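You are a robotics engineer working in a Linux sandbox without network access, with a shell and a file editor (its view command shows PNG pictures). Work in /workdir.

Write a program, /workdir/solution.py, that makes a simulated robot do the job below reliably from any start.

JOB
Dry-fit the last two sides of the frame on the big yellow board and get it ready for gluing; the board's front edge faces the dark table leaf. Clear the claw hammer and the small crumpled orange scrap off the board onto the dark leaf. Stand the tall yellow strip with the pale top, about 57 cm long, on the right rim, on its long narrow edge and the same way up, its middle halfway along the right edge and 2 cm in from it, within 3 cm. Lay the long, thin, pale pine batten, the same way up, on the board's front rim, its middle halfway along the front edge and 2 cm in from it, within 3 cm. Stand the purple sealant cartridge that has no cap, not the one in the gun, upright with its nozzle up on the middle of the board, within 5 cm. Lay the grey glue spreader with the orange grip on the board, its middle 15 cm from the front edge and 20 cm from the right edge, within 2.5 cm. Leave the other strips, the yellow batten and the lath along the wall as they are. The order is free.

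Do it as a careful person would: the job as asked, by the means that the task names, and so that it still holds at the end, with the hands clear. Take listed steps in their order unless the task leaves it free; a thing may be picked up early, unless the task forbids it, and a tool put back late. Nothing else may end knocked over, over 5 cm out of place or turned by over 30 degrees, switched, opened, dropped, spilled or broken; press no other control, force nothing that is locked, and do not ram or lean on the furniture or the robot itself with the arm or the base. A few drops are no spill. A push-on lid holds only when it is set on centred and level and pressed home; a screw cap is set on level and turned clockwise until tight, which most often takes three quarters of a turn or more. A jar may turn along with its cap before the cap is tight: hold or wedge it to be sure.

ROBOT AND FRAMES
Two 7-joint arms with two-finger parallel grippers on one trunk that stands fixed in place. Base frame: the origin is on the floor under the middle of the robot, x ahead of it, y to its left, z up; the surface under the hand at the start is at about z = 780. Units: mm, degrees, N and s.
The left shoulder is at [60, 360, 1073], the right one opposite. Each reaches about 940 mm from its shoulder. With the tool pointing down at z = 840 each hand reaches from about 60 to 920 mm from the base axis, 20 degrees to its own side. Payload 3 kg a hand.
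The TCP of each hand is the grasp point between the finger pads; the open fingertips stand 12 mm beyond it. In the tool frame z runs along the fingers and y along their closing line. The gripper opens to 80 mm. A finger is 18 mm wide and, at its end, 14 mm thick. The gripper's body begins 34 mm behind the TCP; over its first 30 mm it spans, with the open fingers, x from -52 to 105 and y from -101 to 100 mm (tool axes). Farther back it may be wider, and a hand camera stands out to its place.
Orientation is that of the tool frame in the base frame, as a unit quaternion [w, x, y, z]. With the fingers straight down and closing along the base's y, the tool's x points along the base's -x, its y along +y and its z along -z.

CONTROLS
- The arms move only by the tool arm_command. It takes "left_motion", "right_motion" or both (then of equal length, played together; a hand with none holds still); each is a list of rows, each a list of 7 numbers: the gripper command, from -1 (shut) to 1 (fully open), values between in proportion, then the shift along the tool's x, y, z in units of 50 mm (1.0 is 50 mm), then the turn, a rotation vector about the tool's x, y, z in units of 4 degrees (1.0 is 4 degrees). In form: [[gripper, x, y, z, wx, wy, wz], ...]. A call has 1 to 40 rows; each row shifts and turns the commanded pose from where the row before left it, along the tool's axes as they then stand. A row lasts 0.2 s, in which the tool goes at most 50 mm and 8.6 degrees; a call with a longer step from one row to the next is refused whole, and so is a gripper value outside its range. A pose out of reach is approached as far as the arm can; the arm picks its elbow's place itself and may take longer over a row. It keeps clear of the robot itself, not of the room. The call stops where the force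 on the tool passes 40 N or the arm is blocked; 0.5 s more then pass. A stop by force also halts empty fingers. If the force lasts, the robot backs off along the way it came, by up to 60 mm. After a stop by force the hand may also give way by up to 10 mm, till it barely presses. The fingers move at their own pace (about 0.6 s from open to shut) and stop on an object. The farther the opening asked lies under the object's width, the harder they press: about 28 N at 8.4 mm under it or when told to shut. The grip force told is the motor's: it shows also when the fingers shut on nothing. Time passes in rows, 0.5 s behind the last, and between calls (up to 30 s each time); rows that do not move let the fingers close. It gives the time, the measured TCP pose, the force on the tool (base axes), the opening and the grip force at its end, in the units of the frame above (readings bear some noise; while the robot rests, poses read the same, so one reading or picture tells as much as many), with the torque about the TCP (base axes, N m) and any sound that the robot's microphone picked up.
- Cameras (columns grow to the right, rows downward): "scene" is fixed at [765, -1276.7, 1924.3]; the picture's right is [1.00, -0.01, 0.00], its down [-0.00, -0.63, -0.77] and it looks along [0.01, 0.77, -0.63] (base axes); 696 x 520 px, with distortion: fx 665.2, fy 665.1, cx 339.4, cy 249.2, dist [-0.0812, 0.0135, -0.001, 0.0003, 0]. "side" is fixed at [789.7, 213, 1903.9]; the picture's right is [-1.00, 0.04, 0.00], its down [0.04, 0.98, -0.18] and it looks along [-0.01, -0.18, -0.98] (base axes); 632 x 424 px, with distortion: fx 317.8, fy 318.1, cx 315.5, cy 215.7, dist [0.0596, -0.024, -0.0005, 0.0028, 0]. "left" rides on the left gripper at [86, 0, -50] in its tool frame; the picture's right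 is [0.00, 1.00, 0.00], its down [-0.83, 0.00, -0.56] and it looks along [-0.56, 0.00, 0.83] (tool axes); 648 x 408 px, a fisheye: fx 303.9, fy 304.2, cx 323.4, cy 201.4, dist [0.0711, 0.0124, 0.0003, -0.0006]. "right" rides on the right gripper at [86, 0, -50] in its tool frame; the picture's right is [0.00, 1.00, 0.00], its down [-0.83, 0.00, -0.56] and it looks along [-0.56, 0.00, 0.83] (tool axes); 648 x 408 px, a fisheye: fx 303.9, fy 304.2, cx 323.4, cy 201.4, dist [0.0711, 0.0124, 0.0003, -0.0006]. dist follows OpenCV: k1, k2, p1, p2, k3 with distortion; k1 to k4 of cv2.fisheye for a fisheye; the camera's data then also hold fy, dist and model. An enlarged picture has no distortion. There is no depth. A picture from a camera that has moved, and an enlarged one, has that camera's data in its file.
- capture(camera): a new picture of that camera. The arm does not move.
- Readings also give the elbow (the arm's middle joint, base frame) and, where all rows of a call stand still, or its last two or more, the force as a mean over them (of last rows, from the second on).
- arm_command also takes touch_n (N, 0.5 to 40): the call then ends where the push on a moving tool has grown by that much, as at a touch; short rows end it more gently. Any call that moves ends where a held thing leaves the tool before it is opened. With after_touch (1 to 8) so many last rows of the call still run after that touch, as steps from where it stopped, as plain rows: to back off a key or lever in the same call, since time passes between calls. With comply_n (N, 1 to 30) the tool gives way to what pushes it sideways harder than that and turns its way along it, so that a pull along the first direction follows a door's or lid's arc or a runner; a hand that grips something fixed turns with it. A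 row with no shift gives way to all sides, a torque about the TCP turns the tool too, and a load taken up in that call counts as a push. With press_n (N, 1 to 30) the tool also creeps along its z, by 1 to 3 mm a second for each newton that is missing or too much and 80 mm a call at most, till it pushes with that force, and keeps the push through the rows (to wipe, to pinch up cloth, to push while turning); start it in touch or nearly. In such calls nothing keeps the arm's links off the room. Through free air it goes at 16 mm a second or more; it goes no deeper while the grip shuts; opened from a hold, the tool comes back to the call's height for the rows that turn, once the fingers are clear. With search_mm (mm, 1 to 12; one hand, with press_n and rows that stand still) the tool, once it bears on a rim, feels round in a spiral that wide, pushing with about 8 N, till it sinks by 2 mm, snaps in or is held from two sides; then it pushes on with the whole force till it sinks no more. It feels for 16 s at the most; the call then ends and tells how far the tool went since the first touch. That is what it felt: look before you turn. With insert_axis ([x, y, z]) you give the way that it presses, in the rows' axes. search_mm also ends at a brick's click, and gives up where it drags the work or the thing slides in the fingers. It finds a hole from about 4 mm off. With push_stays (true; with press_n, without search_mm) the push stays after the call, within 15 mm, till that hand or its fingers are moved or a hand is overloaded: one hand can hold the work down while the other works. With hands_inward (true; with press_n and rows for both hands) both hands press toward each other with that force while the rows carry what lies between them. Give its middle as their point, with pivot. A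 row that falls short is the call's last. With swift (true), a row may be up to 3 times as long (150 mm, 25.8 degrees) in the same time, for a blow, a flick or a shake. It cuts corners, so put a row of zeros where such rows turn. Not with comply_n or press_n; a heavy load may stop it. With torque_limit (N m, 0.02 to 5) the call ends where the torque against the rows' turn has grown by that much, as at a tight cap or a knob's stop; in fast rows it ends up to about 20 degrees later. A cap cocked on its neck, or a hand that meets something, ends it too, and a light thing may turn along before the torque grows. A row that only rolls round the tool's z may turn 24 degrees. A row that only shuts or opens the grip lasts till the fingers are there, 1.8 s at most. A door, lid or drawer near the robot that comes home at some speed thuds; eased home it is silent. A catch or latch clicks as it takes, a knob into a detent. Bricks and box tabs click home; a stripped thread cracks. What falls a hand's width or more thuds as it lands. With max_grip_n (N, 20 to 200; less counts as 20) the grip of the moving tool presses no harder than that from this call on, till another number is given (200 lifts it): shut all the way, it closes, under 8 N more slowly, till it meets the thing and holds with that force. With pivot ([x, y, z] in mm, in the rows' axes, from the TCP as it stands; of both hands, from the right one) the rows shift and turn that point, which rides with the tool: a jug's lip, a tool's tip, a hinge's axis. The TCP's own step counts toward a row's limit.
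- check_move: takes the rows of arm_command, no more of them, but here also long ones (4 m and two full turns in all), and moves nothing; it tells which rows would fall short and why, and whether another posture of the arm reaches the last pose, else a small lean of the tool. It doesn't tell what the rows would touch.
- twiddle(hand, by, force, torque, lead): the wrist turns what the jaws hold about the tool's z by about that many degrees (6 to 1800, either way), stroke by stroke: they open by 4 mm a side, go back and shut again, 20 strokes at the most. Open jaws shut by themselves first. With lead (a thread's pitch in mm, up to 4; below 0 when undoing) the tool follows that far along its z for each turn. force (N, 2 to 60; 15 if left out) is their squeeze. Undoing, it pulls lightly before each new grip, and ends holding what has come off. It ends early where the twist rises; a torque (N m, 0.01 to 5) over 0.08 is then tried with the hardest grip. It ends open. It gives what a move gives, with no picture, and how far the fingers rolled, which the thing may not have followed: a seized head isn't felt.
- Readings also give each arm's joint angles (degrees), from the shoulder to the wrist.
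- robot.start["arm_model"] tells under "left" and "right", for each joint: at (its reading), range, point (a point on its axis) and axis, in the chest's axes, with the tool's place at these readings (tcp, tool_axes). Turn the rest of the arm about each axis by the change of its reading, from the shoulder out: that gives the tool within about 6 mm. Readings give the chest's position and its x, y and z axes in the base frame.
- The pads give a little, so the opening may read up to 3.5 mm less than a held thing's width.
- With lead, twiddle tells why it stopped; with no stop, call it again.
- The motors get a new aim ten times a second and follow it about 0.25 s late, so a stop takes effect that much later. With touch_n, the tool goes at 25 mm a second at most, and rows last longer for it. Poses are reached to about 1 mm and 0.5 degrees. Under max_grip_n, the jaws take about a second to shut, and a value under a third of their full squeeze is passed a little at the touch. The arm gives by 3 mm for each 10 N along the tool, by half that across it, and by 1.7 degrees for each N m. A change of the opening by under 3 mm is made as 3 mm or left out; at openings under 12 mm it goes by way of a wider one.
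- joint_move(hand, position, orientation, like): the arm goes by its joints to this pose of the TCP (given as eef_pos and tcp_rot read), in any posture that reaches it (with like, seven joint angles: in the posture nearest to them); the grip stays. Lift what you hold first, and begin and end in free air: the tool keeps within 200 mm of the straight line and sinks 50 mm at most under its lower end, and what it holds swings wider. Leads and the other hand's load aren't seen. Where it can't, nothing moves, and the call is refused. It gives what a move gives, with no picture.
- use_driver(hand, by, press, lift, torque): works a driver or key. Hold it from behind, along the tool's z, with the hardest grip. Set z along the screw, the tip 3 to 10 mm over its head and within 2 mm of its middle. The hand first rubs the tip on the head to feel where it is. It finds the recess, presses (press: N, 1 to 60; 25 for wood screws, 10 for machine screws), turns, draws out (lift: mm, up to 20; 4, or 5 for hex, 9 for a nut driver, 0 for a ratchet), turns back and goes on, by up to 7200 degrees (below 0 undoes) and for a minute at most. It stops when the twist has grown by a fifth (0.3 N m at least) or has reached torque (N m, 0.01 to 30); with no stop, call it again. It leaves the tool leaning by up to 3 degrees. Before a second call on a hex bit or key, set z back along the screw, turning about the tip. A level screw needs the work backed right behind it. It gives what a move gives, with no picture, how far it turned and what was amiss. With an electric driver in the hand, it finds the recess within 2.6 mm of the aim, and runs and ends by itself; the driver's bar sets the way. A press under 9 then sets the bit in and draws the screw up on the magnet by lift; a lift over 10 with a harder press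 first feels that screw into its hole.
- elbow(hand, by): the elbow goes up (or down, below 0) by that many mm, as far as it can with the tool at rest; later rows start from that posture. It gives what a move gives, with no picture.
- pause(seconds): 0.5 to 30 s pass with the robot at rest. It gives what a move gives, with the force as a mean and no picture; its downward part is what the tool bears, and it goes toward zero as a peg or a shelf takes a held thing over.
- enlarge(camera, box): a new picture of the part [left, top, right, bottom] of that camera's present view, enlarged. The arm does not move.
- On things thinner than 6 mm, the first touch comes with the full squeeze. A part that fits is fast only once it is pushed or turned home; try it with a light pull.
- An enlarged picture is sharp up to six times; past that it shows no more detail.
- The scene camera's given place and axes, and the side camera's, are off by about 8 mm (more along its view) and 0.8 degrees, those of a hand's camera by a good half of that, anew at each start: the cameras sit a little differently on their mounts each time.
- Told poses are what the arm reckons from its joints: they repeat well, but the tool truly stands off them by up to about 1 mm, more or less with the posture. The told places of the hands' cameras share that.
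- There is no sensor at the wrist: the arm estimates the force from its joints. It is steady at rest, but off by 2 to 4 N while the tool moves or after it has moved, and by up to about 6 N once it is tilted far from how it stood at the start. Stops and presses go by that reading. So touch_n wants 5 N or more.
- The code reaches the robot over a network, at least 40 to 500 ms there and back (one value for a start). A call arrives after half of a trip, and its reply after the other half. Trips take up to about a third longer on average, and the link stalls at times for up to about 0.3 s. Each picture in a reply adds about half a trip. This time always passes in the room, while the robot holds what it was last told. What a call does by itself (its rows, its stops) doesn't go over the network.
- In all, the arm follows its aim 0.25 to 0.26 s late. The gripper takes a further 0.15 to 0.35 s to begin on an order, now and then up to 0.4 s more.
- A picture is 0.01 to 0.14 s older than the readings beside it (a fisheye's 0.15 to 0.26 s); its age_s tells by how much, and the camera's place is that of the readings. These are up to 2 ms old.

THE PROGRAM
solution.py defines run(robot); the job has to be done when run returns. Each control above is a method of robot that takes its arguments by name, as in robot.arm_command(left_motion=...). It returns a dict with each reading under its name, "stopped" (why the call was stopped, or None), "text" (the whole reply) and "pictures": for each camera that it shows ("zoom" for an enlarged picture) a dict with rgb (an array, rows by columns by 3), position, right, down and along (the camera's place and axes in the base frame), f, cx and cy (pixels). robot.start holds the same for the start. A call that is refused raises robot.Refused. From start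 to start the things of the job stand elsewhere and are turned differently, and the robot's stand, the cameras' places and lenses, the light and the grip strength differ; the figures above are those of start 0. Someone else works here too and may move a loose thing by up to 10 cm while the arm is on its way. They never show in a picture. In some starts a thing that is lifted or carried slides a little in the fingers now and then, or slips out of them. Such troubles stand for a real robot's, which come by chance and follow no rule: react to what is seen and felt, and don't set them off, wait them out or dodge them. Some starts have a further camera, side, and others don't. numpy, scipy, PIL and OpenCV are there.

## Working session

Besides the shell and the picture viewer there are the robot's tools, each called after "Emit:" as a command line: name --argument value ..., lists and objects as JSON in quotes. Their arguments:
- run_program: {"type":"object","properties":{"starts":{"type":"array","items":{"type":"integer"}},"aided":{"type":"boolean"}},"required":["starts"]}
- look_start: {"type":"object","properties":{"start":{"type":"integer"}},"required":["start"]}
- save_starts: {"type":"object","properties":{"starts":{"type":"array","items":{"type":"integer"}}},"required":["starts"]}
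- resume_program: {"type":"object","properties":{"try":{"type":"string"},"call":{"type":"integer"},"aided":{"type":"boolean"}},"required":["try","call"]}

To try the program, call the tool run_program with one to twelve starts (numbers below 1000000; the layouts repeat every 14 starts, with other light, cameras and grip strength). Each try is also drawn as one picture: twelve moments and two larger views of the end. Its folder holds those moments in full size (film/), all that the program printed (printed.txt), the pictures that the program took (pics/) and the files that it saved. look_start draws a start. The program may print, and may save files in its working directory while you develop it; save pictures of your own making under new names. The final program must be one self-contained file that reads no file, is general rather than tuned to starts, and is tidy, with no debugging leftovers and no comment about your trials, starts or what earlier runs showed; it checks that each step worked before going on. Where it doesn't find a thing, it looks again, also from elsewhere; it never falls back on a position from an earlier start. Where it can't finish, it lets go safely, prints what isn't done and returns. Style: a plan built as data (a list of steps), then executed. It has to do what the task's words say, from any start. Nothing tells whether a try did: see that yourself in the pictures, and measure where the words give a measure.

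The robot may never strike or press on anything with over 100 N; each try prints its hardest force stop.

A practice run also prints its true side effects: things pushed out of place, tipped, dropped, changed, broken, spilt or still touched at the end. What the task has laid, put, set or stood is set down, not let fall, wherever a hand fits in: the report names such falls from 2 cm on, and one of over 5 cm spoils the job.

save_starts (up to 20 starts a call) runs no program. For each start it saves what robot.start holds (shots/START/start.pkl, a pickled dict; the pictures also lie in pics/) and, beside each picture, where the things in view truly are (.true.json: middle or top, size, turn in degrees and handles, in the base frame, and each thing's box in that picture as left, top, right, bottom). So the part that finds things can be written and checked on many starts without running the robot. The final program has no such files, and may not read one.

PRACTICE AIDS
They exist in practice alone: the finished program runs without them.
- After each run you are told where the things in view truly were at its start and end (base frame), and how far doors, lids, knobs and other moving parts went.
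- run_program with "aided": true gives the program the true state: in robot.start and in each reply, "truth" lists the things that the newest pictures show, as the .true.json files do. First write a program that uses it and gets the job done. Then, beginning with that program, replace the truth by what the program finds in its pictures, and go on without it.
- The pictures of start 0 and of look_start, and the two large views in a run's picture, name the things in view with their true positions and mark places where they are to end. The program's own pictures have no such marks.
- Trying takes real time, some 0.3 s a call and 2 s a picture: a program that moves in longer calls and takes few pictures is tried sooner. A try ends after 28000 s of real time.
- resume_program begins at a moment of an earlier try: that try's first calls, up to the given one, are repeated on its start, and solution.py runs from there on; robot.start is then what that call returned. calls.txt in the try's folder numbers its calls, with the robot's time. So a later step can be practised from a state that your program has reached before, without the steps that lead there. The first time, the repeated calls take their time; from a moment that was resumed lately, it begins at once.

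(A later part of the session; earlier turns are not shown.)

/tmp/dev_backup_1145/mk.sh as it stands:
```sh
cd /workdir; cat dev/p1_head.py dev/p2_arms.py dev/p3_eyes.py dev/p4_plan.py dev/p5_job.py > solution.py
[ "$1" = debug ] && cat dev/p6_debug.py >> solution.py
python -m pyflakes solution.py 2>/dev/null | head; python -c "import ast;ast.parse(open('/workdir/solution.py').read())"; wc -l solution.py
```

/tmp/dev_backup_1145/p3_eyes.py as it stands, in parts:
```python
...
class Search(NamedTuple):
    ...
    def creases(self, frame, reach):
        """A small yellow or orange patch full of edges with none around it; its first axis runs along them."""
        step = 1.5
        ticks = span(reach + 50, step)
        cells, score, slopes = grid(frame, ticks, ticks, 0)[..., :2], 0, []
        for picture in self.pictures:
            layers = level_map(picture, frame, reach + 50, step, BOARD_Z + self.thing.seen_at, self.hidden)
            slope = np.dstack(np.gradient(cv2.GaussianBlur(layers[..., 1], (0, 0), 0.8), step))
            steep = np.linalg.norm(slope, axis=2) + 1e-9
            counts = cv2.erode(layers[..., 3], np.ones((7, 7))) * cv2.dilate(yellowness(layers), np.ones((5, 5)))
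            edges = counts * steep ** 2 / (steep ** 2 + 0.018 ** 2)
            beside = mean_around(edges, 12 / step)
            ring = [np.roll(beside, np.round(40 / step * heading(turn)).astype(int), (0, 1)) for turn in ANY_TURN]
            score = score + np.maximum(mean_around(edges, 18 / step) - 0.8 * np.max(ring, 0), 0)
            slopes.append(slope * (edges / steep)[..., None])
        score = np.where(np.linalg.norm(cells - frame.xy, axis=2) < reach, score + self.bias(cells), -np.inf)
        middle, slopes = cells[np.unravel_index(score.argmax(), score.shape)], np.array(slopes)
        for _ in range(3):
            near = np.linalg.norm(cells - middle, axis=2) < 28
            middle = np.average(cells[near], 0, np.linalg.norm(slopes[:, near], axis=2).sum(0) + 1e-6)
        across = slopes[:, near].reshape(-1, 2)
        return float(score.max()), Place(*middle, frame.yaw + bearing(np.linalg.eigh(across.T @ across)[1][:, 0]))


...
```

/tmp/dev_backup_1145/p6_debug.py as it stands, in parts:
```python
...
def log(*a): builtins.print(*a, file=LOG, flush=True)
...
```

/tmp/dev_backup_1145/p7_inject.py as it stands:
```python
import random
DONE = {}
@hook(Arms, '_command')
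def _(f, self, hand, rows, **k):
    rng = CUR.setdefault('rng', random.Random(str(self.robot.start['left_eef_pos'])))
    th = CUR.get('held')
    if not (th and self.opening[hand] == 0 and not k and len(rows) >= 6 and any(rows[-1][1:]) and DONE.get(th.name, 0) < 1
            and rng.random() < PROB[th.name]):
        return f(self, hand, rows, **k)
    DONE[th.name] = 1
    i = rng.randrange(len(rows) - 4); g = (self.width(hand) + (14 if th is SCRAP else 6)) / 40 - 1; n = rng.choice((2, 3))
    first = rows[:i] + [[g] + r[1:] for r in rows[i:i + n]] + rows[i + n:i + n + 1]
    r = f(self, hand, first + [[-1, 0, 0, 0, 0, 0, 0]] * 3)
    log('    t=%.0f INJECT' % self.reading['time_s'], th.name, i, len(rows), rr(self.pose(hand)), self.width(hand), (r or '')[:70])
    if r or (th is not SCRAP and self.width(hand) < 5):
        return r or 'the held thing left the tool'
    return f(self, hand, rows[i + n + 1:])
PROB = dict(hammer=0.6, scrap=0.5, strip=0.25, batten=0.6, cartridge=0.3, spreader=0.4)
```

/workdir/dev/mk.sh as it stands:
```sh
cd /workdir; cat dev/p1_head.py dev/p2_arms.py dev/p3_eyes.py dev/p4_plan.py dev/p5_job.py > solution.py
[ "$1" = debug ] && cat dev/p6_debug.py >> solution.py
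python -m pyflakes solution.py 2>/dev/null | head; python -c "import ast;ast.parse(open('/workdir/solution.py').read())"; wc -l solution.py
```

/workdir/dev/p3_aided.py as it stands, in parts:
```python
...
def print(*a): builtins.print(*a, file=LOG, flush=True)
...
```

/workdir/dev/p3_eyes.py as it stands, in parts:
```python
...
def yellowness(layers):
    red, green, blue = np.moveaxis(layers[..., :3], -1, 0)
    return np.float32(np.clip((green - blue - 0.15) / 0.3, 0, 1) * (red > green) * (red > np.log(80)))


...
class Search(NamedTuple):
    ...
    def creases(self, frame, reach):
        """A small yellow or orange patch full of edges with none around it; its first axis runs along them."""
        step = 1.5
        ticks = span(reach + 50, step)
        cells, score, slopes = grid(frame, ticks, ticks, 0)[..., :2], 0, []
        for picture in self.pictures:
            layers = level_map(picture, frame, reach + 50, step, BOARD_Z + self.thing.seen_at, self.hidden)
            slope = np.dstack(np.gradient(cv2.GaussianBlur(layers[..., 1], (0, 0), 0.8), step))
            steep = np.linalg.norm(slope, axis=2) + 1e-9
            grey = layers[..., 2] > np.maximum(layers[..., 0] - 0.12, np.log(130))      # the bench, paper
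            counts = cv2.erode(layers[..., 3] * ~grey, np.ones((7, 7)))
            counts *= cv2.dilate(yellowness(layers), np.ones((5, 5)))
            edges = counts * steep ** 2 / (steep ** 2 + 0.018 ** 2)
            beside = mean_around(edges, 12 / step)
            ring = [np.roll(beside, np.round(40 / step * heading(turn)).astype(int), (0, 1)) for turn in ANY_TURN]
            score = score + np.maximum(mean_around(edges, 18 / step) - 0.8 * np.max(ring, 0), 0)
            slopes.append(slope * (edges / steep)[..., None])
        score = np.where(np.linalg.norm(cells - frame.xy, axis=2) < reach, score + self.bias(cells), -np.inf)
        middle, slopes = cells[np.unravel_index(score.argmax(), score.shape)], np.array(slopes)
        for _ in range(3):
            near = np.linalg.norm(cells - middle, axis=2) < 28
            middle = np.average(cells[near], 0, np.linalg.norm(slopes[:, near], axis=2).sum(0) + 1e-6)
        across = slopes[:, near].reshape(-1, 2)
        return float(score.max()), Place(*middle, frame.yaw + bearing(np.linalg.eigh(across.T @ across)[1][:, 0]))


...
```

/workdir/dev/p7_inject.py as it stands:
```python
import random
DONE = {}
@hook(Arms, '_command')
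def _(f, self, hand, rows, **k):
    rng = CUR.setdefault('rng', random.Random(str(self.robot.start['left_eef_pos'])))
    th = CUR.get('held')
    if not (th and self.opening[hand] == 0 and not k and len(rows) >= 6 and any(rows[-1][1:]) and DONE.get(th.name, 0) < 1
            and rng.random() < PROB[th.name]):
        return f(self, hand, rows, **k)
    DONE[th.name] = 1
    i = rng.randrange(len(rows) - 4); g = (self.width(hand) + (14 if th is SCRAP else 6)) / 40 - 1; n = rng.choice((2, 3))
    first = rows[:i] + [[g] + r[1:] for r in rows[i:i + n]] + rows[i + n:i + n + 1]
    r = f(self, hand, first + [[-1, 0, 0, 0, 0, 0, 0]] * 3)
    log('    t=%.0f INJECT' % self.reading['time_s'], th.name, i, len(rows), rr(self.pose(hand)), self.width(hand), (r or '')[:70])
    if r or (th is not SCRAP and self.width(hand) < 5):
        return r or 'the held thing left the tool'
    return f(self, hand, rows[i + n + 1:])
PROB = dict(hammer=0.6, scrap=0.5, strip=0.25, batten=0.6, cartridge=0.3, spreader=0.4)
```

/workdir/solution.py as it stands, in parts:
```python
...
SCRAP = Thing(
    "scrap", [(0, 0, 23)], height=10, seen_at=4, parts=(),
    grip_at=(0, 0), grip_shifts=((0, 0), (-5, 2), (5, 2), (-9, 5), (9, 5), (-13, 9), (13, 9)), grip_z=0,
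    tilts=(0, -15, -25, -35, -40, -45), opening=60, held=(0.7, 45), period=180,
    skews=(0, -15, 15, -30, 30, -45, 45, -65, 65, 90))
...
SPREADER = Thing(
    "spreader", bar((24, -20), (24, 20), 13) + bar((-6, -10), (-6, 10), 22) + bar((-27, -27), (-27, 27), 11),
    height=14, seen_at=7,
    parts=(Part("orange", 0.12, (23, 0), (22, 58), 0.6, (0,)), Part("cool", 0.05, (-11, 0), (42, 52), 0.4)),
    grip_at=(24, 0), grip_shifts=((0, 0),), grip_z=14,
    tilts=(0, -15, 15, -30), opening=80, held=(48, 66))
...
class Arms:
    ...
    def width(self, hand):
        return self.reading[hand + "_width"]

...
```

View /tmp/a.png

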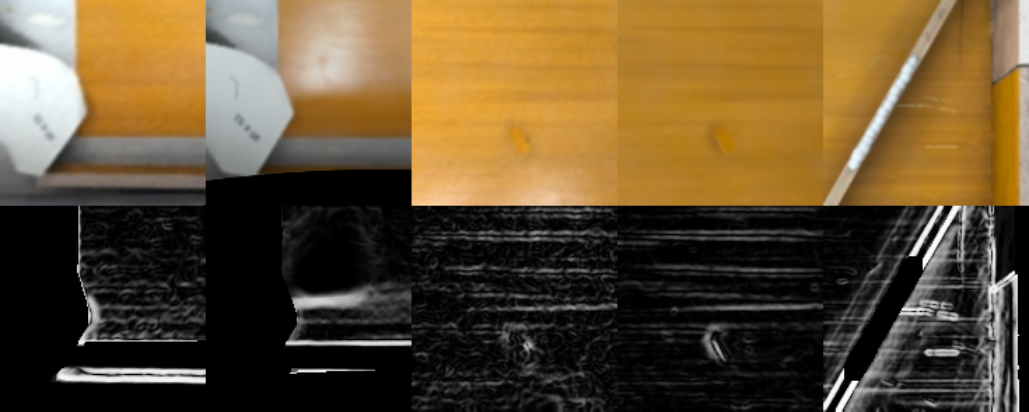

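```bash
cd /workdir && python - <<'E'
def sub(f,a,b):
    s=open(f).read(); assert s.count(a)==1,(f,a,s.count(a)); open(f,'w').write(s.replace(a,b))
sub('dev/p3_eyes.py','''            grey = layers[..., 2] > np.maximum(layers[..., 0] - 0.12, np.log(130))      # the bench, paper
            counts = cv2.erode(layers[..., 3] * ~grey, np.ones((7, 7)))
            counts *= cv2.dilate(yellowness(layers), np.ones((5, 5)))
''','''            counts = cv2.erode(layers[..., 3], np.ones((7, 7))) * cv2.dilate(yellowness(layers), np.ones((5, 5)))
''')
sub('dev/p7_inject.py',"if r or (th is not SCRAP and self.width(hand) < 5):","if r or self.width(hand) < (0.7 if th is SCRAP else 5):")
sub('dev/p7_inject.py',"PROB = dict(hammer=0.6, scrap=0.5, strip=0.25, batten=0.6, cartridge=0.3, spreader=0.4)","PROB = dict(hammer=0.1, scrap=0.5, strip=0.1, batten=0.1, cartridge=0.0, spreader=0.7)")
sub('dev/p7_inject.py',"i = rng.randrange(len(rows) - 4);","i = rng.randrange(len(rows) - 4) if th is not SPREADER else min(len(rows) - 5, int(len(rows) * rng.uniform(0.2, 0.55)));")
sub('dev/p7_inject.py',"and len(rows) >= 6 and","and len(rows) >= (8 if th is SPREADER else 6) and")
E
sh dev/mk.sh debug; cat dev/p7_inject.py >> solution.py
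```

```text
1373 solution.py
```

Emit:
run_program --starts '[3,7,11,12,5,10]' --aided true

```text
start 3: the program ran to its end; ended at 673 s after 267 calls; force stops 0; side effects: none; picture: runs/029_start3/film.png
truly, at the start (base frame, mm): claw hammer middle [683.0, 117.0, 798.0], turned -129.0 degrees; dark table leaf top [329.0, 250.0, 780.0], turned -90.0 degrees; creased film scrap middle [845.0, 210.0, 789.0], its own corners [[825.0, 223.0, 784.0], [839.0, 187.0, 784.0], [865.0, 197.0, 784.0], [852.0, 233.0, 784.0]], 82% lying open; yellow frame strip middle [799.0, 258.0, 810.0], turned 176.0 degrees; right rim strip on the yellow board top [772.0, -168.0, 784.0], turned -90.0 degrees; thin pine batten middle [809.0, -3.0, 797.0], turned -157.0 degrees; front rim on the yellow board top [533.0, 210.0, 784.0], turned -90.0 degrees; sealant cartridge middle [755.0, -223.0, 803.0], turned -94.0 degrees; yellow board top [773.0, 210.0, 784.0], turned -90.0 degrees; plastic glue spreader middle [410.0, -108.0, 787.0], turned -114.0 degrees; red nozzle cap middle [516.0, -374.0, 808.0], turned -180.0 degrees; washer middle [799.0, -305.0, 827.0], turned -90.0 degrees; washer middle [775.0, -335.0, 827.0], turned -90.0 degrees; nut middle [785.0, -380.0, 830.0], turned -70.0 degrees; desk stand drawer middle [800.0, -352.0, 798.0], slid to 0.0 (shut 0.0, open 100.0); wing nut middle [818.0, -396.0, 836.0], turned -30.0 degrees
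truly, at the end (base frame, mm): claw hammer middle [327.0, 424.0, 794.0], turned -90.0 degrees; dark table leaf top [329.0, 250.0, 780.0], turned -90.0 degrees; creased film scrap middle [333.0, 690.0, 786.0], its own corners [[338.0, 676.0, 780.0], [343.0, 679.0, 780.0], [327.0, 702.0, 780.0], [323.0, 700.0, 780.0]], 20% lying open; yellow frame strip middle [766.0, -166.0, 804.0], turned 0.0 degrees; right rim strip on the yellow board top [772.0, -168.0, 784.0], turned -90.0 degrees; thin pine batten middle [534.0, 209.0, 791.0], turned -90.0 degrees; front rim on the yellow board top [533.0, 210.0, 784.0], turned -90.0 degrees; sealant cartridge middle [775.0, 210.0, 941.0], turned 48.0 degrees; yellow board top [773.0, 210.0, 784.0], turned -90.0 degrees; plastic glue spreader middle [659.0, 10.0, 791.0], turned -90.0 degrees; gun trigger middle [451.0, -700.0, 800.0], turned to -0.0 degrees (shut 0.0, open 26.0); caulking gun middle [467.0, -618.0, 802.0], turned 90.0 degrees; loaded sealant cartridge middle [517.0, -526.0, 808.0], turned -180.0 degrees; gun push rod middle [517.0, -750.0, 809.0], slid to 0.0 (shut -40.0, open 150.0); gun release tab middle [532.0, -758.0, 811.0], turned to -0.0 degrees (shut 0.0, open 18.0); short chipboard strip middle [603.0, 623.0, 808.0], turned 180.0 degrees
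truly, parts that move: desk stand drawer slides from 0 (shut) to 100 (open) mm: 0 at the start, 0 to 0 on the way, 0 at the end; gun trigger turns from 0 (shut) to 26 (open) degrees: -0 at the start, -0 to -0 on the way, -0 at the end; gun push rod slides from -40 (shut) to 150 (open) mm: 0 at the start, 0 to 0 on the way, 0 at the end; gun release tab turns from 0 (shut) to 18 (open) degrees: -0 at the start, -0 to -0 on the way, -0 at the end; left clip handle turns from 0 (shut) to 142 (open) degrees: 0 at the start, 0 to 0 on the way, 0 at the end; right clip handle turns from 0 (shut) to 142 (open) degrees: 0 at the start, 0 to 0 on the way, 0 at the end
Trying again to clear the scrap onto the leaf: the left hand did not arrive (the held thing left the tool).
Trying again to lay the spreader on the board: the fingers missed the spreader.
Trying again to lay the spreader on the board: the left hand did not arrive (the held thing left the tool).

start 7: the program ran to its end; ended at 671 s after 281 calls; force stops 0; side effects: none; picture: runs/029_start7/film.png
truly, at the start (base frame, mm): claw hammer middle [783.0, 167.0, 798.0], turned -129.0 degrees; dark table leaf top [429.0, 300.0, 780.0], turned -90.0 degrees; creased film scrap middle [945.0, 260.0, 789.0], its own corners [[925.0, 273.0, 784.0], [938.0, 237.0, 784.0], [965.0, 247.0, 784.0], [952.0, 283.0, 784.0]], 82% lying open; yellow frame strip middle [899.0, 308.0, 810.0], turned 176.0 degrees; right rim strip on the yellow board top [872.0, -118.0, 784.0], turned -90.0 degrees; thin pine batten middle [909.0, 47.0, 797.0], turned -157.0 degrees; front rim on the yellow board top [633.0, 261.0, 784.0], turned -90.0 degrees; sealant cartridge middle [855.0, -173.0, 803.0],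 turned -94.0 degrees; yellow board top [872.0, 261.0, 784.0], turned -90.0 degrees; plastic glue spreader middle [493.0, -313.0, 787.0], turned 67.0 degrees; red nozzle cap middle [616.0, -324.0, 808.0], turned -180.0 degrees; washer middle [875.0, -285.0, 827.0], turned -90.0 degrees; washer middle [899.0, -255.0, 827.0], turned -90.0 degrees; nut middle [885.0, -330.0, 830.0], turned -70.0 degrees; desk stand drawer middle [900.0, -302.0, 798.0], slid to 0.0 (shut 0.0, open 100.0); wing nut middle [918.0, -346.0, 836.0], turned -30.0 degrees
truly, at the end (base frame, mm): claw hammer middle [427.0, 422.0, 794.0], turned -91.0 degrees; dark table leaf top [429.0, 300.0, 780.0], turned -90.0 degrees; creased film scrap middle [487.0, 640.0, 782.0], its own corners [[499.0, 628.0, 781.0], [496.0, 631.0, 787.0], [487.0, 656.0, 784.0], [488.0, 654.0, 780.0]], 34% lying open; yellow frame strip middle [872.0, -116.0, 804.0], turned 0.0 degrees; right rim strip on the yellow board top [873.0, -118.0, 784.0], turned -90.0 degrees; thin pine batten middle [634.0, 261.0, 791.0], turned -90.0 degrees; front rim on the yellow board top [633.0, 260.0, 784.0], turned -90.0 degrees; sealant cartridge middle [874.0, 260.0, 941.0], turned 53.0 degrees; yellow board top [873.0, 260.0, 784.0], turned -90.0 degrees; plastic glue spreader middle [764.0, 58.0, 791.0], turned 61.0 degrees; gun trigger middle [551.0, -650.0, 800.0], turned to -0.0 degrees (shut 0.0, open 26.0); caulking gun middle [567.0, -568.0, 802.0], turned 90.0 degrees; gun push rod middle [617.0, -700.0, 809.0], slid to 0.0 (shut -40.0, open 150.0); gun release tab middle [632.0, -707.0, 811.0], turned to -0.0 degrees (shut 0.0, open 18.0); loaded sealant cartridge middle [617.0, -475.0, 808.0], turned -180.0 degrees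; short chipboard strip middle [703.0, 673.0, 808.0], turned 180.0 degrees
truly, parts that move: desk stand drawer slides from 0 (shut) to 100 (open) mm: 0 at the start, 0 to 0 on the way, 0 at the end; gun trigger turns from 0 (shut) to 26 (open) degrees: -0 at the start, -0 to -0 on the way, -0 at the end; gun push rod slides from -40 (shut) to 150 (open) mm: 0 at the start, 0 to 0 on the way, 0 at the end; gun release tab turns from 0 (shut) to 18 (open) degrees: -0 at the start, -0 to -0 on the way, -0 at the end; left clip handle turns from 0 (shut) to 142 (open) degrees: 0 at the start, 0 to 0 on the way, 0 at the end; right clip handle turns from 0 (shut) to 142 (open) degrees: 0 at the start, 0 to 0 on the way, 0 at the end; first started nail slides from 0 (shut) to 21 (open) mm: 0 at the start, 0 to 0 on the way, 0 at the end
Trying again to clear the scrap onto the leaf: the left hand did not arrive (the held thing left the tool).
Trying again to lay the spreader on the board: the spreader slipped.
Trying again to lay the spreader on the board: the left hand did not arrive (stopped in row 7 (left hand): the held thing left the tool; the commanded pose is now the measured one).
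Trying again to lay the spreader on the board: the left hand did not arrive (the held thing left the tool).
Trying again to lay the spreader on the board: the left hand did not arrive (stopped in row 15 (left hand): the held thing left the tool; the commanded pose is now the measured one).

start 11: the program ran to its end; ended at 555 s after 212 calls; force stops 0; side effects: none; picture: runs/029_start11/film.png
truly, at the start (base frame, mm): claw hammer middle [683.0, 167.0, 798.0], turned -129.0 degrees; dark table leaf top [328.0, 300.0, 780.0], turned -90.0 degrees; creased film scrap middle [845.0, 260.0, 789.0], its own corners [[825.0, 273.0, 784.0], [838.0, 237.0, 784.0], [865.0, 247.0, 784.0], [852.0, 283.0, 784.0]], 82% lying open; yellow frame strip middle [799.0, 308.0, 810.0], turned 176.0 degrees; right rim strip on the yellow board top [772.0, -118.0, 784.0], turned -90.0 degrees; thin pine batten middle [809.0, 47.0, 797.0], turned -157.0 degrees; front rim on the yellow board top [533.0, 261.0, 784.0], turned -90.0 degrees; sealant cartridge middle [755.0, -173.0, 803.0], turned -94.0 degrees; yellow board top [772.0, 261.0, 784.0], turned -90.0 degrees; plastic glue spreader middle [417.0, -75.0, 787.0], turned -44.0 degrees; washer middle [799.0, -255.0, 827.0], turned -90.0 degrees; washer middle [775.0, -285.0, 827.0], turned -90.0 degrees; nut middle [785.0, -330.0, 830.0], turned -70.0 degrees; left clip handle middle [881.0, -314.0, 872.0], turned to 0.0 degrees (shut 0.0, open 142.0); desk stand drawer middle [800.0, -302.0, 798.0], slid to 0.0 (shut 0.0, open 100.0); wing nut middle [818.0, -346.0, 836.0], turned -30.0 degrees
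truly, at the end (base frame, mm): claw hammer middle [300.0, 422.0, 794.0], turned -90.0 degrees; dark table leaf top [328.0, 300.0, 780.0], turned -90.0 degrees; creased film scrap middle [329.0, 688.0, 786.0], its own corners [[319.0, 678.0, 780.0], [325.0, 675.0, 780.0], [339.0, 698.0, 780.0], [334.0, 701.0, 780.0]], 18% lying open; yellow frame strip middle [776.0, -116.0, 804.0], turned 0.0 degrees; right rim strip on the yellow board top [772.0, -118.0, 784.0], turned -90.0 degrees; thin pine batten middle [533.0, 262.0, 791.0], turned -90.0 degrees; front rim on the yellow board top [533.0, 261.0, 784.0], turned -90.0 degrees; sealant cartridge middle [771.0, 256.0, 941.0], turned 56.0 degrees; yellow board top [773.0, 260.0, 784.0], turned -90.0 degrees; plastic glue spreader middle [658.0, 56.0, 791.0], turned -31.0 degrees; gun trigger middle [451.0, -650.0, 800.0], turned to -0.0 degrees (shut 0.0, open 26.0); caulking gun middle [467.0, -568.0, 802.0], turned 90.0 degrees; gun push rod middle [517.0, -700.0, 809.0], slid to 0.0 (shut -40.0, open 150.0); gun release tab middle [532.0, -707.0, 811.0], turned to -0.0 degrees (shut 0.0, open 18.0); loaded sealant cartridge middle [517.0, -475.0, 808.0], turned -180.0 degrees; short chipboard strip middle [603.0, 673.0, 808.0], turned 180.0 degrees
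truly, parts that move: left clip handle turns from 0 (shut) to 142 (open) degrees: 0 at the start, 0 to 0 on the way, 0 at the end; desk stand drawer slides from 0 (shut) to 100 (open) mm: 0 at the start, 0 to 0 on the way, 0 at the end; gun trigger turns from 0 (shut) to 26 (open) degrees: -0 at the start, -0 to -0 on the way, -0 at the end; gun release tab turns from 0 (shut) to 18 (open) degrees: -0 at the start, -0 to -0 on the way, -0 at the end; fourth started nail slides from 0 (shut) to 21 (open) mm: 0 at the start, 0 to 0 on the way, 0 at the end; third started nail slides from 0 (shut) to 21 (open) mm: 0 at the start, 0 to 0 on the way, 0 at the end; gun push rod slides from -40 (shut) to 150 (open) mm: 0 at the start, 0 to 0 on the way, 0 at the end; right clip handle turns from 0 (shut) to 142 (open) degrees: 0 at the start, 0 to 0 on the way, 0 at the end

start 12: the program ran to its end; ended at 556 s after 230 calls; force stops 0; side effects: none; picture: runs/029_start12/film.png
truly, at the start (base frame, mm): claw hammer middle [733.0, 167.0, 798.0], turned -129.0 degrees; dark table leaf top [378.0, 300.0, 780.0], turned -90.0 degrees; creased film scrap middle [895.0, 260.0, 789.0], its own corners [[875.0, 273.0, 784.0], [888.0, 237.0, 784.0], [915.0, 247.0, 784.0], [902.0, 283.0, 784.0]], 82% lying open; yellow frame strip middle [849.0, 308.0, 810.0], turned 176.0 degrees; right rim strip on the yellow board top [822.0, -118.0, 784.0], turned -90.0 degrees; thin pine batten middle [859.0, 47.0, 797.0], turned -157.0 degrees; front rim on the yellow board top [583.0, 261.0, 784.0], turned -90.0 degrees; sealant cartridge middle [805.0, -173.0, 803.0], turned -94.0 degrees; yellow board top [822.0, 261.0, 784.0], turned -90.0 degrees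; plastic glue spreader middle [440.0, -22.0, 787.0], turned 176.0 degrees; red nozzle cap middle [566.0, -324.0, 808.0], turned -180.0 degrees
truly, at the end (base frame, mm): claw hammer middle [391.0, 411.0, 794.0], turned 93.0 degrees; dark table leaf top [378.0, 300.0, 780.0], turned -90.0 degrees; creased film scrap middle [391.0, 691.0, 783.0], its own corners [[383.0, 679.0, 780.0], [393.0, 676.0, 782.0], [403.0, 699.0, 781.0], [398.0, 698.0, 780.0]], 29% lying open; yellow frame strip middle [825.0, -115.0, 804.0], turned 0.0 degrees; right rim strip on the yellow board top [823.0, -118.0, 784.0], turned -90.0 degrees; thin pine batten middle [583.0, 260.0, 791.0], turned -90.0 degrees; front rim on the yellow board top [583.0, 260.0, 784.0], turned -90.0 degrees; sealant cartridge middle [823.0, 262.0, 942.0], turned 53.0 degrees; yellow board top [823.0, 260.0, 784.0], turned -90.0 degrees; plastic glue spreader middle [711.0, 64.0, 791.0], turned -179.0 degrees; gun trigger middle [501.0, -650.0, 800.0], turned to -0.0 degrees (shut 0.0, open 26.0); caulking gun middle [517.0, -568.0, 802.0], turned 90.0 degrees; gun push rod middle [567.0, -700.0, 809.0], slid to 0.0 (shut -40.0, open 150.0); gun release tab middle [582.0, -707.0, 811.0], turned to -0.0 degrees (shut 0.0, open 18.0); loaded sealant cartridge middle [567.0, -475.0, 808.0], turned -180.0 degrees; short chipboard strip middle [653.0, 673.0, 808.0], turned 180.0 degrees
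truly, parts that move: gun trigger turns from 0 (shut) to 26 (open) degrees: -0 at the start, -0 to -0 on the way, -0 at the end; gun push rod slides from -40 (shut) to 150 (open) mm: 0 at the start, 0 to 0 on the way, 0 at the end; gun release tab turns from 0 (shut) to 18 (open) degrees: -0 at the start, -0 to -0 on the way, -0 at the end; desk stand drawer slides from 0 (shut) to 100 (open) mm: 0 at the start, 0 to 0 on the way, 0 at the end; left clip handle turns from 0 (shut) to 142 (open) degrees: 0 at the start, 0 to 0 on the way, 0 at the end; right clip handle turns from 0 (shut) to 142 (open) degrees: 0 at the start, 0 to 0 on the way, 0 at the end
Trying again to lay the spreader on the board: the fingers missed the spreader.

start 5: the program ran to its end; ended at 647 s after 232 calls; force stops 0; side effects: none; picture: runs/029_start5/film.png
truly, at the start (base frame, mm): claw hammer middle [733.0, 117.0, 798.0], turned -129.0 degrees; dark table leaf top [379.0, 250.0, 780.0], turned -90.0 degrees; creased film scrap middle [895.0, 210.0, 789.0], its own corners [[875.0, 223.0, 784.0], [889.0, 187.0, 784.0], [915.0, 197.0, 784.0], [902.0, 233.0, 784.0]], 82% lying open; yellow frame strip middle [849.0, 258.0, 810.0], turned 176.0 degrees; right rim strip on the yellow board top [822.0, -168.0, 784.0], turned -90.0 degrees; thin pine batten middle [859.0, -3.0, 797.0], turned -157.0 degrees; front rim on the yellow board top [583.0, 210.0, 784.0], turned -90.0 degrees; sealant cartridge middle [805.0, -223.0, 803.0], turned -94.0 degrees; yellow board top [823.0, 210.0, 784.0], turned -90.0 degrees; plastic glue spreader middle [457.0, -128.0, 787.0], turned 80.0 degrees; red nozzle cap middle [566.0, -374.0, 808.0], turned -180.0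 degrees; washer middle [825.0, -335.0, 827.0], turned -90.0 degrees; washer middle [849.0, -305.0, 827.0], turned -90.0 degrees; nut middle [835.0, -380.0, 830.0], turned -70.0 degrees; wing nut middle [868.0, -396.0, 836.0], turned -30.0 degrees; desk stand drawer middle [850.0, -352.0, 798.0], slid to 0.0 (shut 0.0, open 100.0)
truly, at the end (base frame, mm): claw hammer middle [378.0, 423.0, 794.0], turned -90.0 degrees; dark table leaf top [379.0, 250.0, 780.0], turned -90.0 degrees; creased film scrap middle [383.0, 692.0, 784.0], its own corners [[382.0, 676.0, 780.0], [375.0, 681.0, 791.0], [390.0, 704.0, 791.0], [397.0, 700.0, 780.0]], 33% lying open; yellow frame strip middle [817.0, -166.0, 804.0], turned 0.0 degrees; right rim strip on the yellow board top [822.0, -168.0, 784.0], turned -90.0 degrees; thin pine batten middle [585.0, 207.0, 791.0], turned -90.0 degrees; front rim on the yellow board top [583.0, 210.0, 784.0], turned -90.0 degrees; sealant cartridge middle [825.0, 210.0, 941.0], turned 49.0 degrees; yellow board top [823.0, 210.0, 784.0], turned -90.0 degrees; plastic glue spreader middle [713.0, 11.0, 791.0], turned 90.0 degrees; gun trigger middle [501.0, -700.0, 800.0], turned to -0.0 degrees (shut 0.0, open 26.0); caulking gun middle [517.0, -618.0, 802.0], turned 90.0 degrees; loaded sealant cartridge middle [567.0, -526.0, 808.0], turned -180.0 degrees; gun push rod middle [567.0, -750.0, 809.0], slid to 0.0 (shut -40.0, open 150.0); gun release tab middle [582.0, -758.0, 811.0], turned to -0.0 degrees (shut 0.0, open 18.0); short chipboard strip middle [653.0, 623.0, 808.0], turned 180.0 degrees
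truly, parts that move: desk stand drawer slides from 0 (shut) to 100 (open) mm: 0 at the start, 0 to 0 on the way, 0 at the end; gun trigger turns from 0 (shut) to 26 (open) degrees: -0 at the start, -0 to -0 on the way, -0 at the end; gun push rod slides from -40 (shut) to 150 (open) mm: 0 at the start, 0 to 0 on the way, 0 at the end; gun release tab turns from 0 (shut) to 18 (open) degrees: -0 at the start, -0 to -0 on the way, -0 at the end; left clip handle turns from 0 (shut) to 142 (open) degrees: 0 at the start, 0 to 0 on the way, 0 at the end; right clip handle turns from 0 (shut) to 142 (open) degrees: 0 at the start, 0 to 0 on the way, 0 at the end
Trying again to clear the scrap onto the leaf: the left hand did not arrive (the held thing left the tool).

start 10: the program ran to its end; ended at 614 s after 253 calls; force stops 0; side effects: none; picture: runs/029_start10/film.png
truly, at the start (base frame, mm): claw hammer middle [683.0, 67.0, 798.0], turned -129.0 degrees; dark table leaf top [329.0, 200.0, 780.0], turned -90.0 degrees; creased film scrap middle [845.0, 160.0, 789.0], its own corners [[825.0, 173.0, 784.0], [838.0, 137.0, 784.0], [865.0, 147.0, 784.0], [852.0, 183.0, 784.0]], 82% lying open; yellow frame strip middle [799.0, 208.0, 810.0], turned 176.0 degrees; right rim strip on the yellow board top [772.0, -218.0, 784.0], turned -90.0 degrees; thin pine batten middle [809.0, -53.0, 797.0], turned -157.0 degrees; front rim on the yellow board top [533.0, 160.0, 784.0], turned -90.0 degrees; sealant cartridge middle [755.0, -273.0, 803.0], turned -94.0 degrees; yellow board top [773.0, 160.0, 784.0], turned -90.0 degrees; plastic glue spreader middle [429.0, -102.0, 787.0], turned -81.0 degrees; red nozzle cap middle [516.0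, -424.0, 808.0], turned -180.0 degrees; washer middle [775.0, -385.0, 827.0], turned -90.0 degrees; washer middle [799.0, -355.0, 827.0], turned -90.0 degrees; yellow board middle [773.0, 160.0, 782.0], turned -90.0 degrees; nut middle [785.0, -430.0, 830.0], turned -70.0 degrees; short chipboard strip middle [603.0, 573.0, 808.0], turned 180.0 degrees
truly, at the end (base frame, mm): claw hammer middle [300.0, 424.0, 794.0], turned -90.0 degrees; dark table leaf top [329.0, 200.0, 780.0], turned -90.0 degrees; creased film scrap middle [334.0, 691.0, 786.0], its own corners [[349.0, 686.0, 780.0], [345.0, 695.0, 780.0], [318.0, 693.0, 780.0], [322.0, 688.0, 780.0]], 19% lying open; yellow frame strip middle [772.0, -216.0, 804.0], turned 0.0 degrees; right rim strip on the yellow board top [772.0, -218.0, 784.0], turned -90.0 degrees; thin pine batten middle [534.0, 160.0, 791.0], turned -90.0 degrees; front rim on the yellow board top [533.0, 160.0, 784.0], turned -90.0 degrees; sealant cartridge middle [774.0, 159.0, 941.0], turned 44.0 degrees; yellow board top [773.0, 160.0, 784.0], turned -90.0 degrees; plastic glue spreader middle [655.0, -41.0, 791.0], turned -87.0 degrees; caulking gun middle [467.0, -668.0, 802.0], turned 90.0 degrees; loaded sealant cartridge middle [517.0, -576.0, 808.0], turned -180.0 degrees; gun trigger middle [451.0, -750.0, 800.0], turned to -0.0 degrees (shut 0.0, open 26.0); gun push rod middle [517.0, -800.0, 809.0], slid to 0.0 (shut -40.0, open 150.0); gun release tab middle [532.0, -808.0, 811.0], turned to -0.0 degrees (shut 0.0, open 18.0); short chipboard strip middle [603.0, 573.0, 808.0], turned 180.0 degrees
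truly, parts that move: gun trigger turns from 0 (shut) to 26 (open) degrees: -0 at the start, -0 to -0 on the way, -0 at the end; gun push rod slides from -40 (shut) to 150 (open) mm: 0 at the start, 0 to 0 on the way, 0 at the end; gun release tab turns from 0 (shut) to 18 (open) degrees: -0 at the start, -0 to -0 on the way, -0 at the end; desk stand drawer slides from 0 (shut) to 100 (open) mm: 0 at the start, 0 to 0 on the way, 0 at the end; left clip handle turns from 0 (shut) to 142 (open) degrees: 0 at the start, 0 to 0 on the way, 0 at the end; right clip handle turns from 0 (shut) to 142 (open) degrees: 0 at the start, 0 to 0 on the way, 0 at the end
Trying again to clear the scrap onto the leaf: the left hand did not arrive (the held thing left the tool).
Trying again to lay the spreader on the board: the left hand did not arrive (the held thing left the tool).
```

```bash
cd /workdir && for s in 3 7 12 10 11 5; do echo == $s; awk '/^lay the spreader/{n++} n==1&&/^clear the scrap/{exit} n==1' runs/029_start$s/log.txt | grep -v twist | cut -c1-135; done
```

```text
== 3
lay the spreader on the board 449.7
  find spreader [32] r 0.55 [-362, -321, -25.0] off [-1, -3, 0.0]
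  find spreader [33] r 0.54 [-361, -318, -25.0] off [-1, 3, 0.0]
  carry 0.4 right [434, -117, 794, -25, 0] 2 40 [683, -2, 798, -30, 0]
    t=465 SHIFTED plastic glue spreader [46.0, 20.0, 0.0] -101.0 0
    picked dz 1.4 w 0.0 24.8
!! Trying again to lay the spreader on the board: the fingers missed the spreader.
  find spreader [34] r 0.52 [-318, -305, -11.7] off [33, 33, 13.3]
  find spreader [35] r 0.56 [-318, -304, -11.7] off [0, 1, 0.0]
  find spreader [36] l 0.57 [-317, -305, -13.3] off [1, -1, -1.7]
  carry 2.3 left [480, -99, 795, -192, -15] 2 40 [686, 10, 799, -180, -15]
    picked dz 0.7 w 57.2 31.0
    t=501 SLID [-29, 33, 15.5] tilt 19 z 802.0 w 0.0 11
    t=501 INJECT spreader 4 13 [607, -32, 834, -185, -15] 0.0 
!! Trying again to lay the spreader on the board: the left hand did not arrive (the held thing left the tool).
  find spreader [37] l 0.24 [-218, -273, 0.3] off [-25, -34, 5.0]
  find spreader [38] l 0.27 [-219, -272, 0.3] off [-1, 1, 0.0]
  find spreader [39] l 0.19 [-178, -238, -169.7] off [41, 34, -170.0]
  MOVED
  find spreader [40] l 0.23 [-220, -272, 0.3] off [-1, 0, 0.0]
  find spreader [41] l 0.23 [-176, -242, -173.0] off [44, 29, -173.3]
  MOVED
  carry 8.0 left [577, -61, 798, -180, 0] 2 36 [686, 10, 798, -180, 0]
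    picked dz 0.2 w 57.2 31.2
    put dz 0.9 w 57.2 False
    t=536 SHIFTED plastic glue spreader [-2.0, 0.0, -11.0] -90.0 0
  find spreader [42] l 0.51 [-113, -202, 0.0] off [-1, -1, 0.0]
== 7
lay the spreader on the board 418.8
  find spreader [32] r 0.58 [-380, -573, 158.3] off [-1, 6, 0.0]
  find spreader [33] l 0.50 [-381, -570, 156.7] off [2, -2, -1.7]
  carry 0.1 left [469, -300, 794, -22, 0] 3 40 [741, 72, 798, -30, 0]
    picked dz -0.1 w 57.6 35.6
    t=446 SLID [5, 1, 37.9] tilt 3 z 789.0 w 58.6 6
!! Trying again to lay the spreader on the board: the spreader slipped.
    t=446 left [473, -296, 834, -22, 0] w 58.6 30.7 [-0.7, 2.3, -1.8] stopped in row 1 (left hand): the held thing left the tool; the c
    t=446 SLID [-1, -1, 2.0] tilt 0 z 787.0 w 30.7 24
  find spreader [34] r 0.55 [-378, -566, 163.4] off [1, 1, 5.0]
  find spreader [35] l 0.46 [-379, -563, 163.4] off [2, -3, 0.0]
  carry 0.2 left [470, -295, 794, -17, 0] 3 40 [741, 72, 798, -30, 0]
    picked dz 0.3 w 57.3 35.8
    t=482 left [489, -172, 834, -16, 0] w 57.3 0.0 [-2.2, 0.7, -0.5] stopped in row 7 (left hand): the held thing left the tool; the co
    t=482 SLID [-10, -45, 39.9] tilt 0 z 787.0 w 0.0 30
!! Trying again to lay the spreader on the board: the left hand did not arrive (stopped in row 7 (left hand): the held thing left the t
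  find spreader [36] r 0.53 [-362, -485, 160.4] off [-12, 44, -3.3]
  find spreader [37] r 0.57 [-362, -485, 160.4] off [0, 0, 0.0]
  find spreader [38] l 0.49 [-363, -483, 162.1] off [2, -2, 1.7]
  carry 0.1 left [487, -214, 794, -20, 0] 3 40 [741, 72, 798, -30, 0]
    picked dz -0.1 w 57.3 35.9
    t=519 SLID [-8, -31, 40.2] tilt 0 z 787.0 w 0.0 15
    t=519 INJECT spreader 9 30 [512, -13, 834, -20, 0] 0.0 
!! Trying again to lay the spreader on the board: the left hand did not arrive (the held thing left the tool).
  find spreader [39] l 0.53 [-338, -312, 160.3] off [-11, 28, 0.0]
  find spreader [40] l 0.55 [-339, -312, 160.3] off [1, 1, 0.0]
  find spreader [41] l 0.49 [-339, -311, 160.3] off [1, -1, 0.0]
  carry 0.3 left [511, -42, 794, -20, 0] 2 40 [741, 72, 798, -30, 0]
    picked dz 0.3 w 57.3 35.6
    t=542 left [740, 72, 834, -30, 0] w 57.3 0.0 [-1.8, 1.4, -0.5] stopped in row 15 (left hand): the held thing left the tool; the com
    t=542 SLID [21, -32, 35.7] tilt 0 z 791.0 w 0.0 15
!! Trying again to lay the spreader on the board: the left hand did not arrive (stopped in row 15 (left hand): the held thing left the 
  find spreader [42] l 0.53 [-144, -220, 150.0] off [18, 33, 0.0]
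  find spreader [43] l 0.53 [-145, -221, 150.0] off [0, 1, 0.0]
  find spreader [44] l 0.55 [-147, -222, 150.0] off [2, 2, 0.0]
  carry 0.5 left [705, 50, 798, -210, 0] 2 10 [741, 72, 798, -210, 0]
    picked dz 0.8 w 57.0 36.6
    put dz 0.9 w 57.0 False
  find spreader [45] l 0.53 [-112, -203, 150.0] off [-1, 2, 0.0]
== 12
lay the spreader on the board 403.3
  find spreader [30] r 0.55 [-382, -286, -95.0] off [-1, -3, -1.7]
  find spreader [31] r 0.56 [-383, -286, -95.0] off [0, -1, 0.0]
  carry 7.9 right [437, -48, 794, 85, 0] 2 40 [711, 37, 798, 90, 0]
    t=422 SHIFTED plastic glue spreader [47.0, 26.0, 0.0] 175.0 0
    picked dz 0.1 w 0.0 28.7
!! Trying again to lay the spreader on the board: the fingers missed the spreader.
  find spreader [32] r 0.51 [-338, -259, -96.7] off [-31, 41, -1.7]
  find spreader [33] r 0.51 [-336, -258, -96.7] off [-1, 2, 0.0]
  find spreader [34] r 0.49 [-337, -260, -96.7] off [2, 0, 0.0]
  carry 0.1 right [483, -22, 794, 83, 0] 2 40 [711, 37, 798, 90, 0]
    picked dz 0.4 w 57.2 35.8
    put dz 1.1 w 57.2 False
  find spreader [35] r 0.53 [-113, -200, -90.0] off [-1, -2, 0.0]
== 10
lay the spreader on the board 428.3
  find spreader [31] r 0.58 [-342, -263, 10.0] off [-1, 0, 0.0]
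  find spreader [32] l 0.56 [-340, -264, 10.0] off [1, -1, 0.0]
  carry 0.3 left [455, -99, 794, -170, 0] 2 40 [685, -41, 798, -180, 0]
    picked dz -0.2 w 57.6 23.6
    t=457 SLID [-37, 12, 25.1] tilt 18 z 802.0 w 0.0 13
    t=457 INJECT spreader 6 14 [619, -57, 835, -177, 0] 0.0 
!! Trying again to lay the spreader on the board: the left hand did not arrive (the held thing left the tool).
  find spreader [33] l 0.26 [-215, -232, 1.3] off [-38, -12, -1.7]
  find spreader [34] l 0.24 [-215, -231, 1.3] off [0, 1, 0.0]
  find spreader [35] l 0.12 None 
  MOVED
  find spreader [36] l 0.25 [-215, -231, 1.3] off [0, 0, 0.0]
  find spreader [37] l 0.12 None 
  MOVED
  carry 0.0 left [581, -71, 798, -179, 0] 3 10 [685, -41, 798, -180, 0]
    picked dz -0.3 w 57.8 24.1
    put dz 0.3 w 57.8 False
    t=482 SHIFTED plastic glue spreader [-2.0, 1.0, -11.0] -87.0 0
  find spreader [38] l 0.49 [-116, -202, 3.3] off [-5, -2, 3.3]
== 11
lay the spreader on the board 407.7
  find spreader [28] r 0.57 [-353, -337, 46.7] off [-3, 1, 0.0]
  find spreader [29] l 0.56 [-352, -333, 46.7] off [3, 2, 0.0]
  carry 12.6 left [436, -55, 794, -133, 0] 2 40 [672, 81, 798, -120, 0]
    picked dz 0.1 w 57.0 43.0
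    put dz 0.6 w 57.0 False
  find spreader [30] l 0.52 [-114, -201, 60.0] off [-2, 2, 0.0]
== 5
lay the spreader on the board 465.7
  find spreader [30] r 0.55 [-367, -340, 170.0] off [1, 3, 0.0]
  find spreader [31] l 0.57 [-367, -339, 170.0] off [0, -1, 0.0]
  carry 0.4 left [433, -124, 794, -190, 0] 2 40 [688, 10, 798, -180, 0]
    picked dz 0.0 w 57.4 20.6
    put dz 1.0 w 57.4 False
  find spreader [32] l 0.52 [-114, -199, -180.0] off [3, -1, 0.0]
```

```bash
cd /workdir && sh dev/mk.sh && awk 'length>120{print FILENAME": "FNR": "length}' solution.py; python - <<'E'
import ast,re,collections
s=open('/workdir/solution.py').read(); t=ast.parse(s)
names=[n.name for n in ast.walk(t) if isinstance(n,(ast.FunctionDef,ast.ClassDef))]+[x.id for n in t.body if isinstance(n,ast.Assign) for g in n.targets for x in ast.walk(g) if isinstance(x,ast.Name)]
print('unused',[n for n in set(names) if len(re.findall(r'\b'+n+r'\b',s))<2])
for f in ast.walk(t):
    if isinstance(f,ast.FunctionDef):
        st={x.id for x in ast.walk(f) if isinstance(x,ast.Name) and isinstance(x.ctx,ast.Store)}|{a.arg for a in f.args.args}; ld={x.id for x in ast.walk(f) if isinstance(x,ast.Name) and isinstance(x.ctx,ast.Load)}
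        u=st-ld-{'_','self'}
        if u: print(f.name,u)
print(re.findall(r'open\(|pickle|truth|import \w+',s))
E
cp solution.py /tmp/final2.py
```

```text
1272 solution.py
unused ['run']
['import contextlib', 'import itertools', 'import dataclass', 'import NamedTuple', 'import cv2', 'import numpy', 'import least_squares', 'import Rotation']
```

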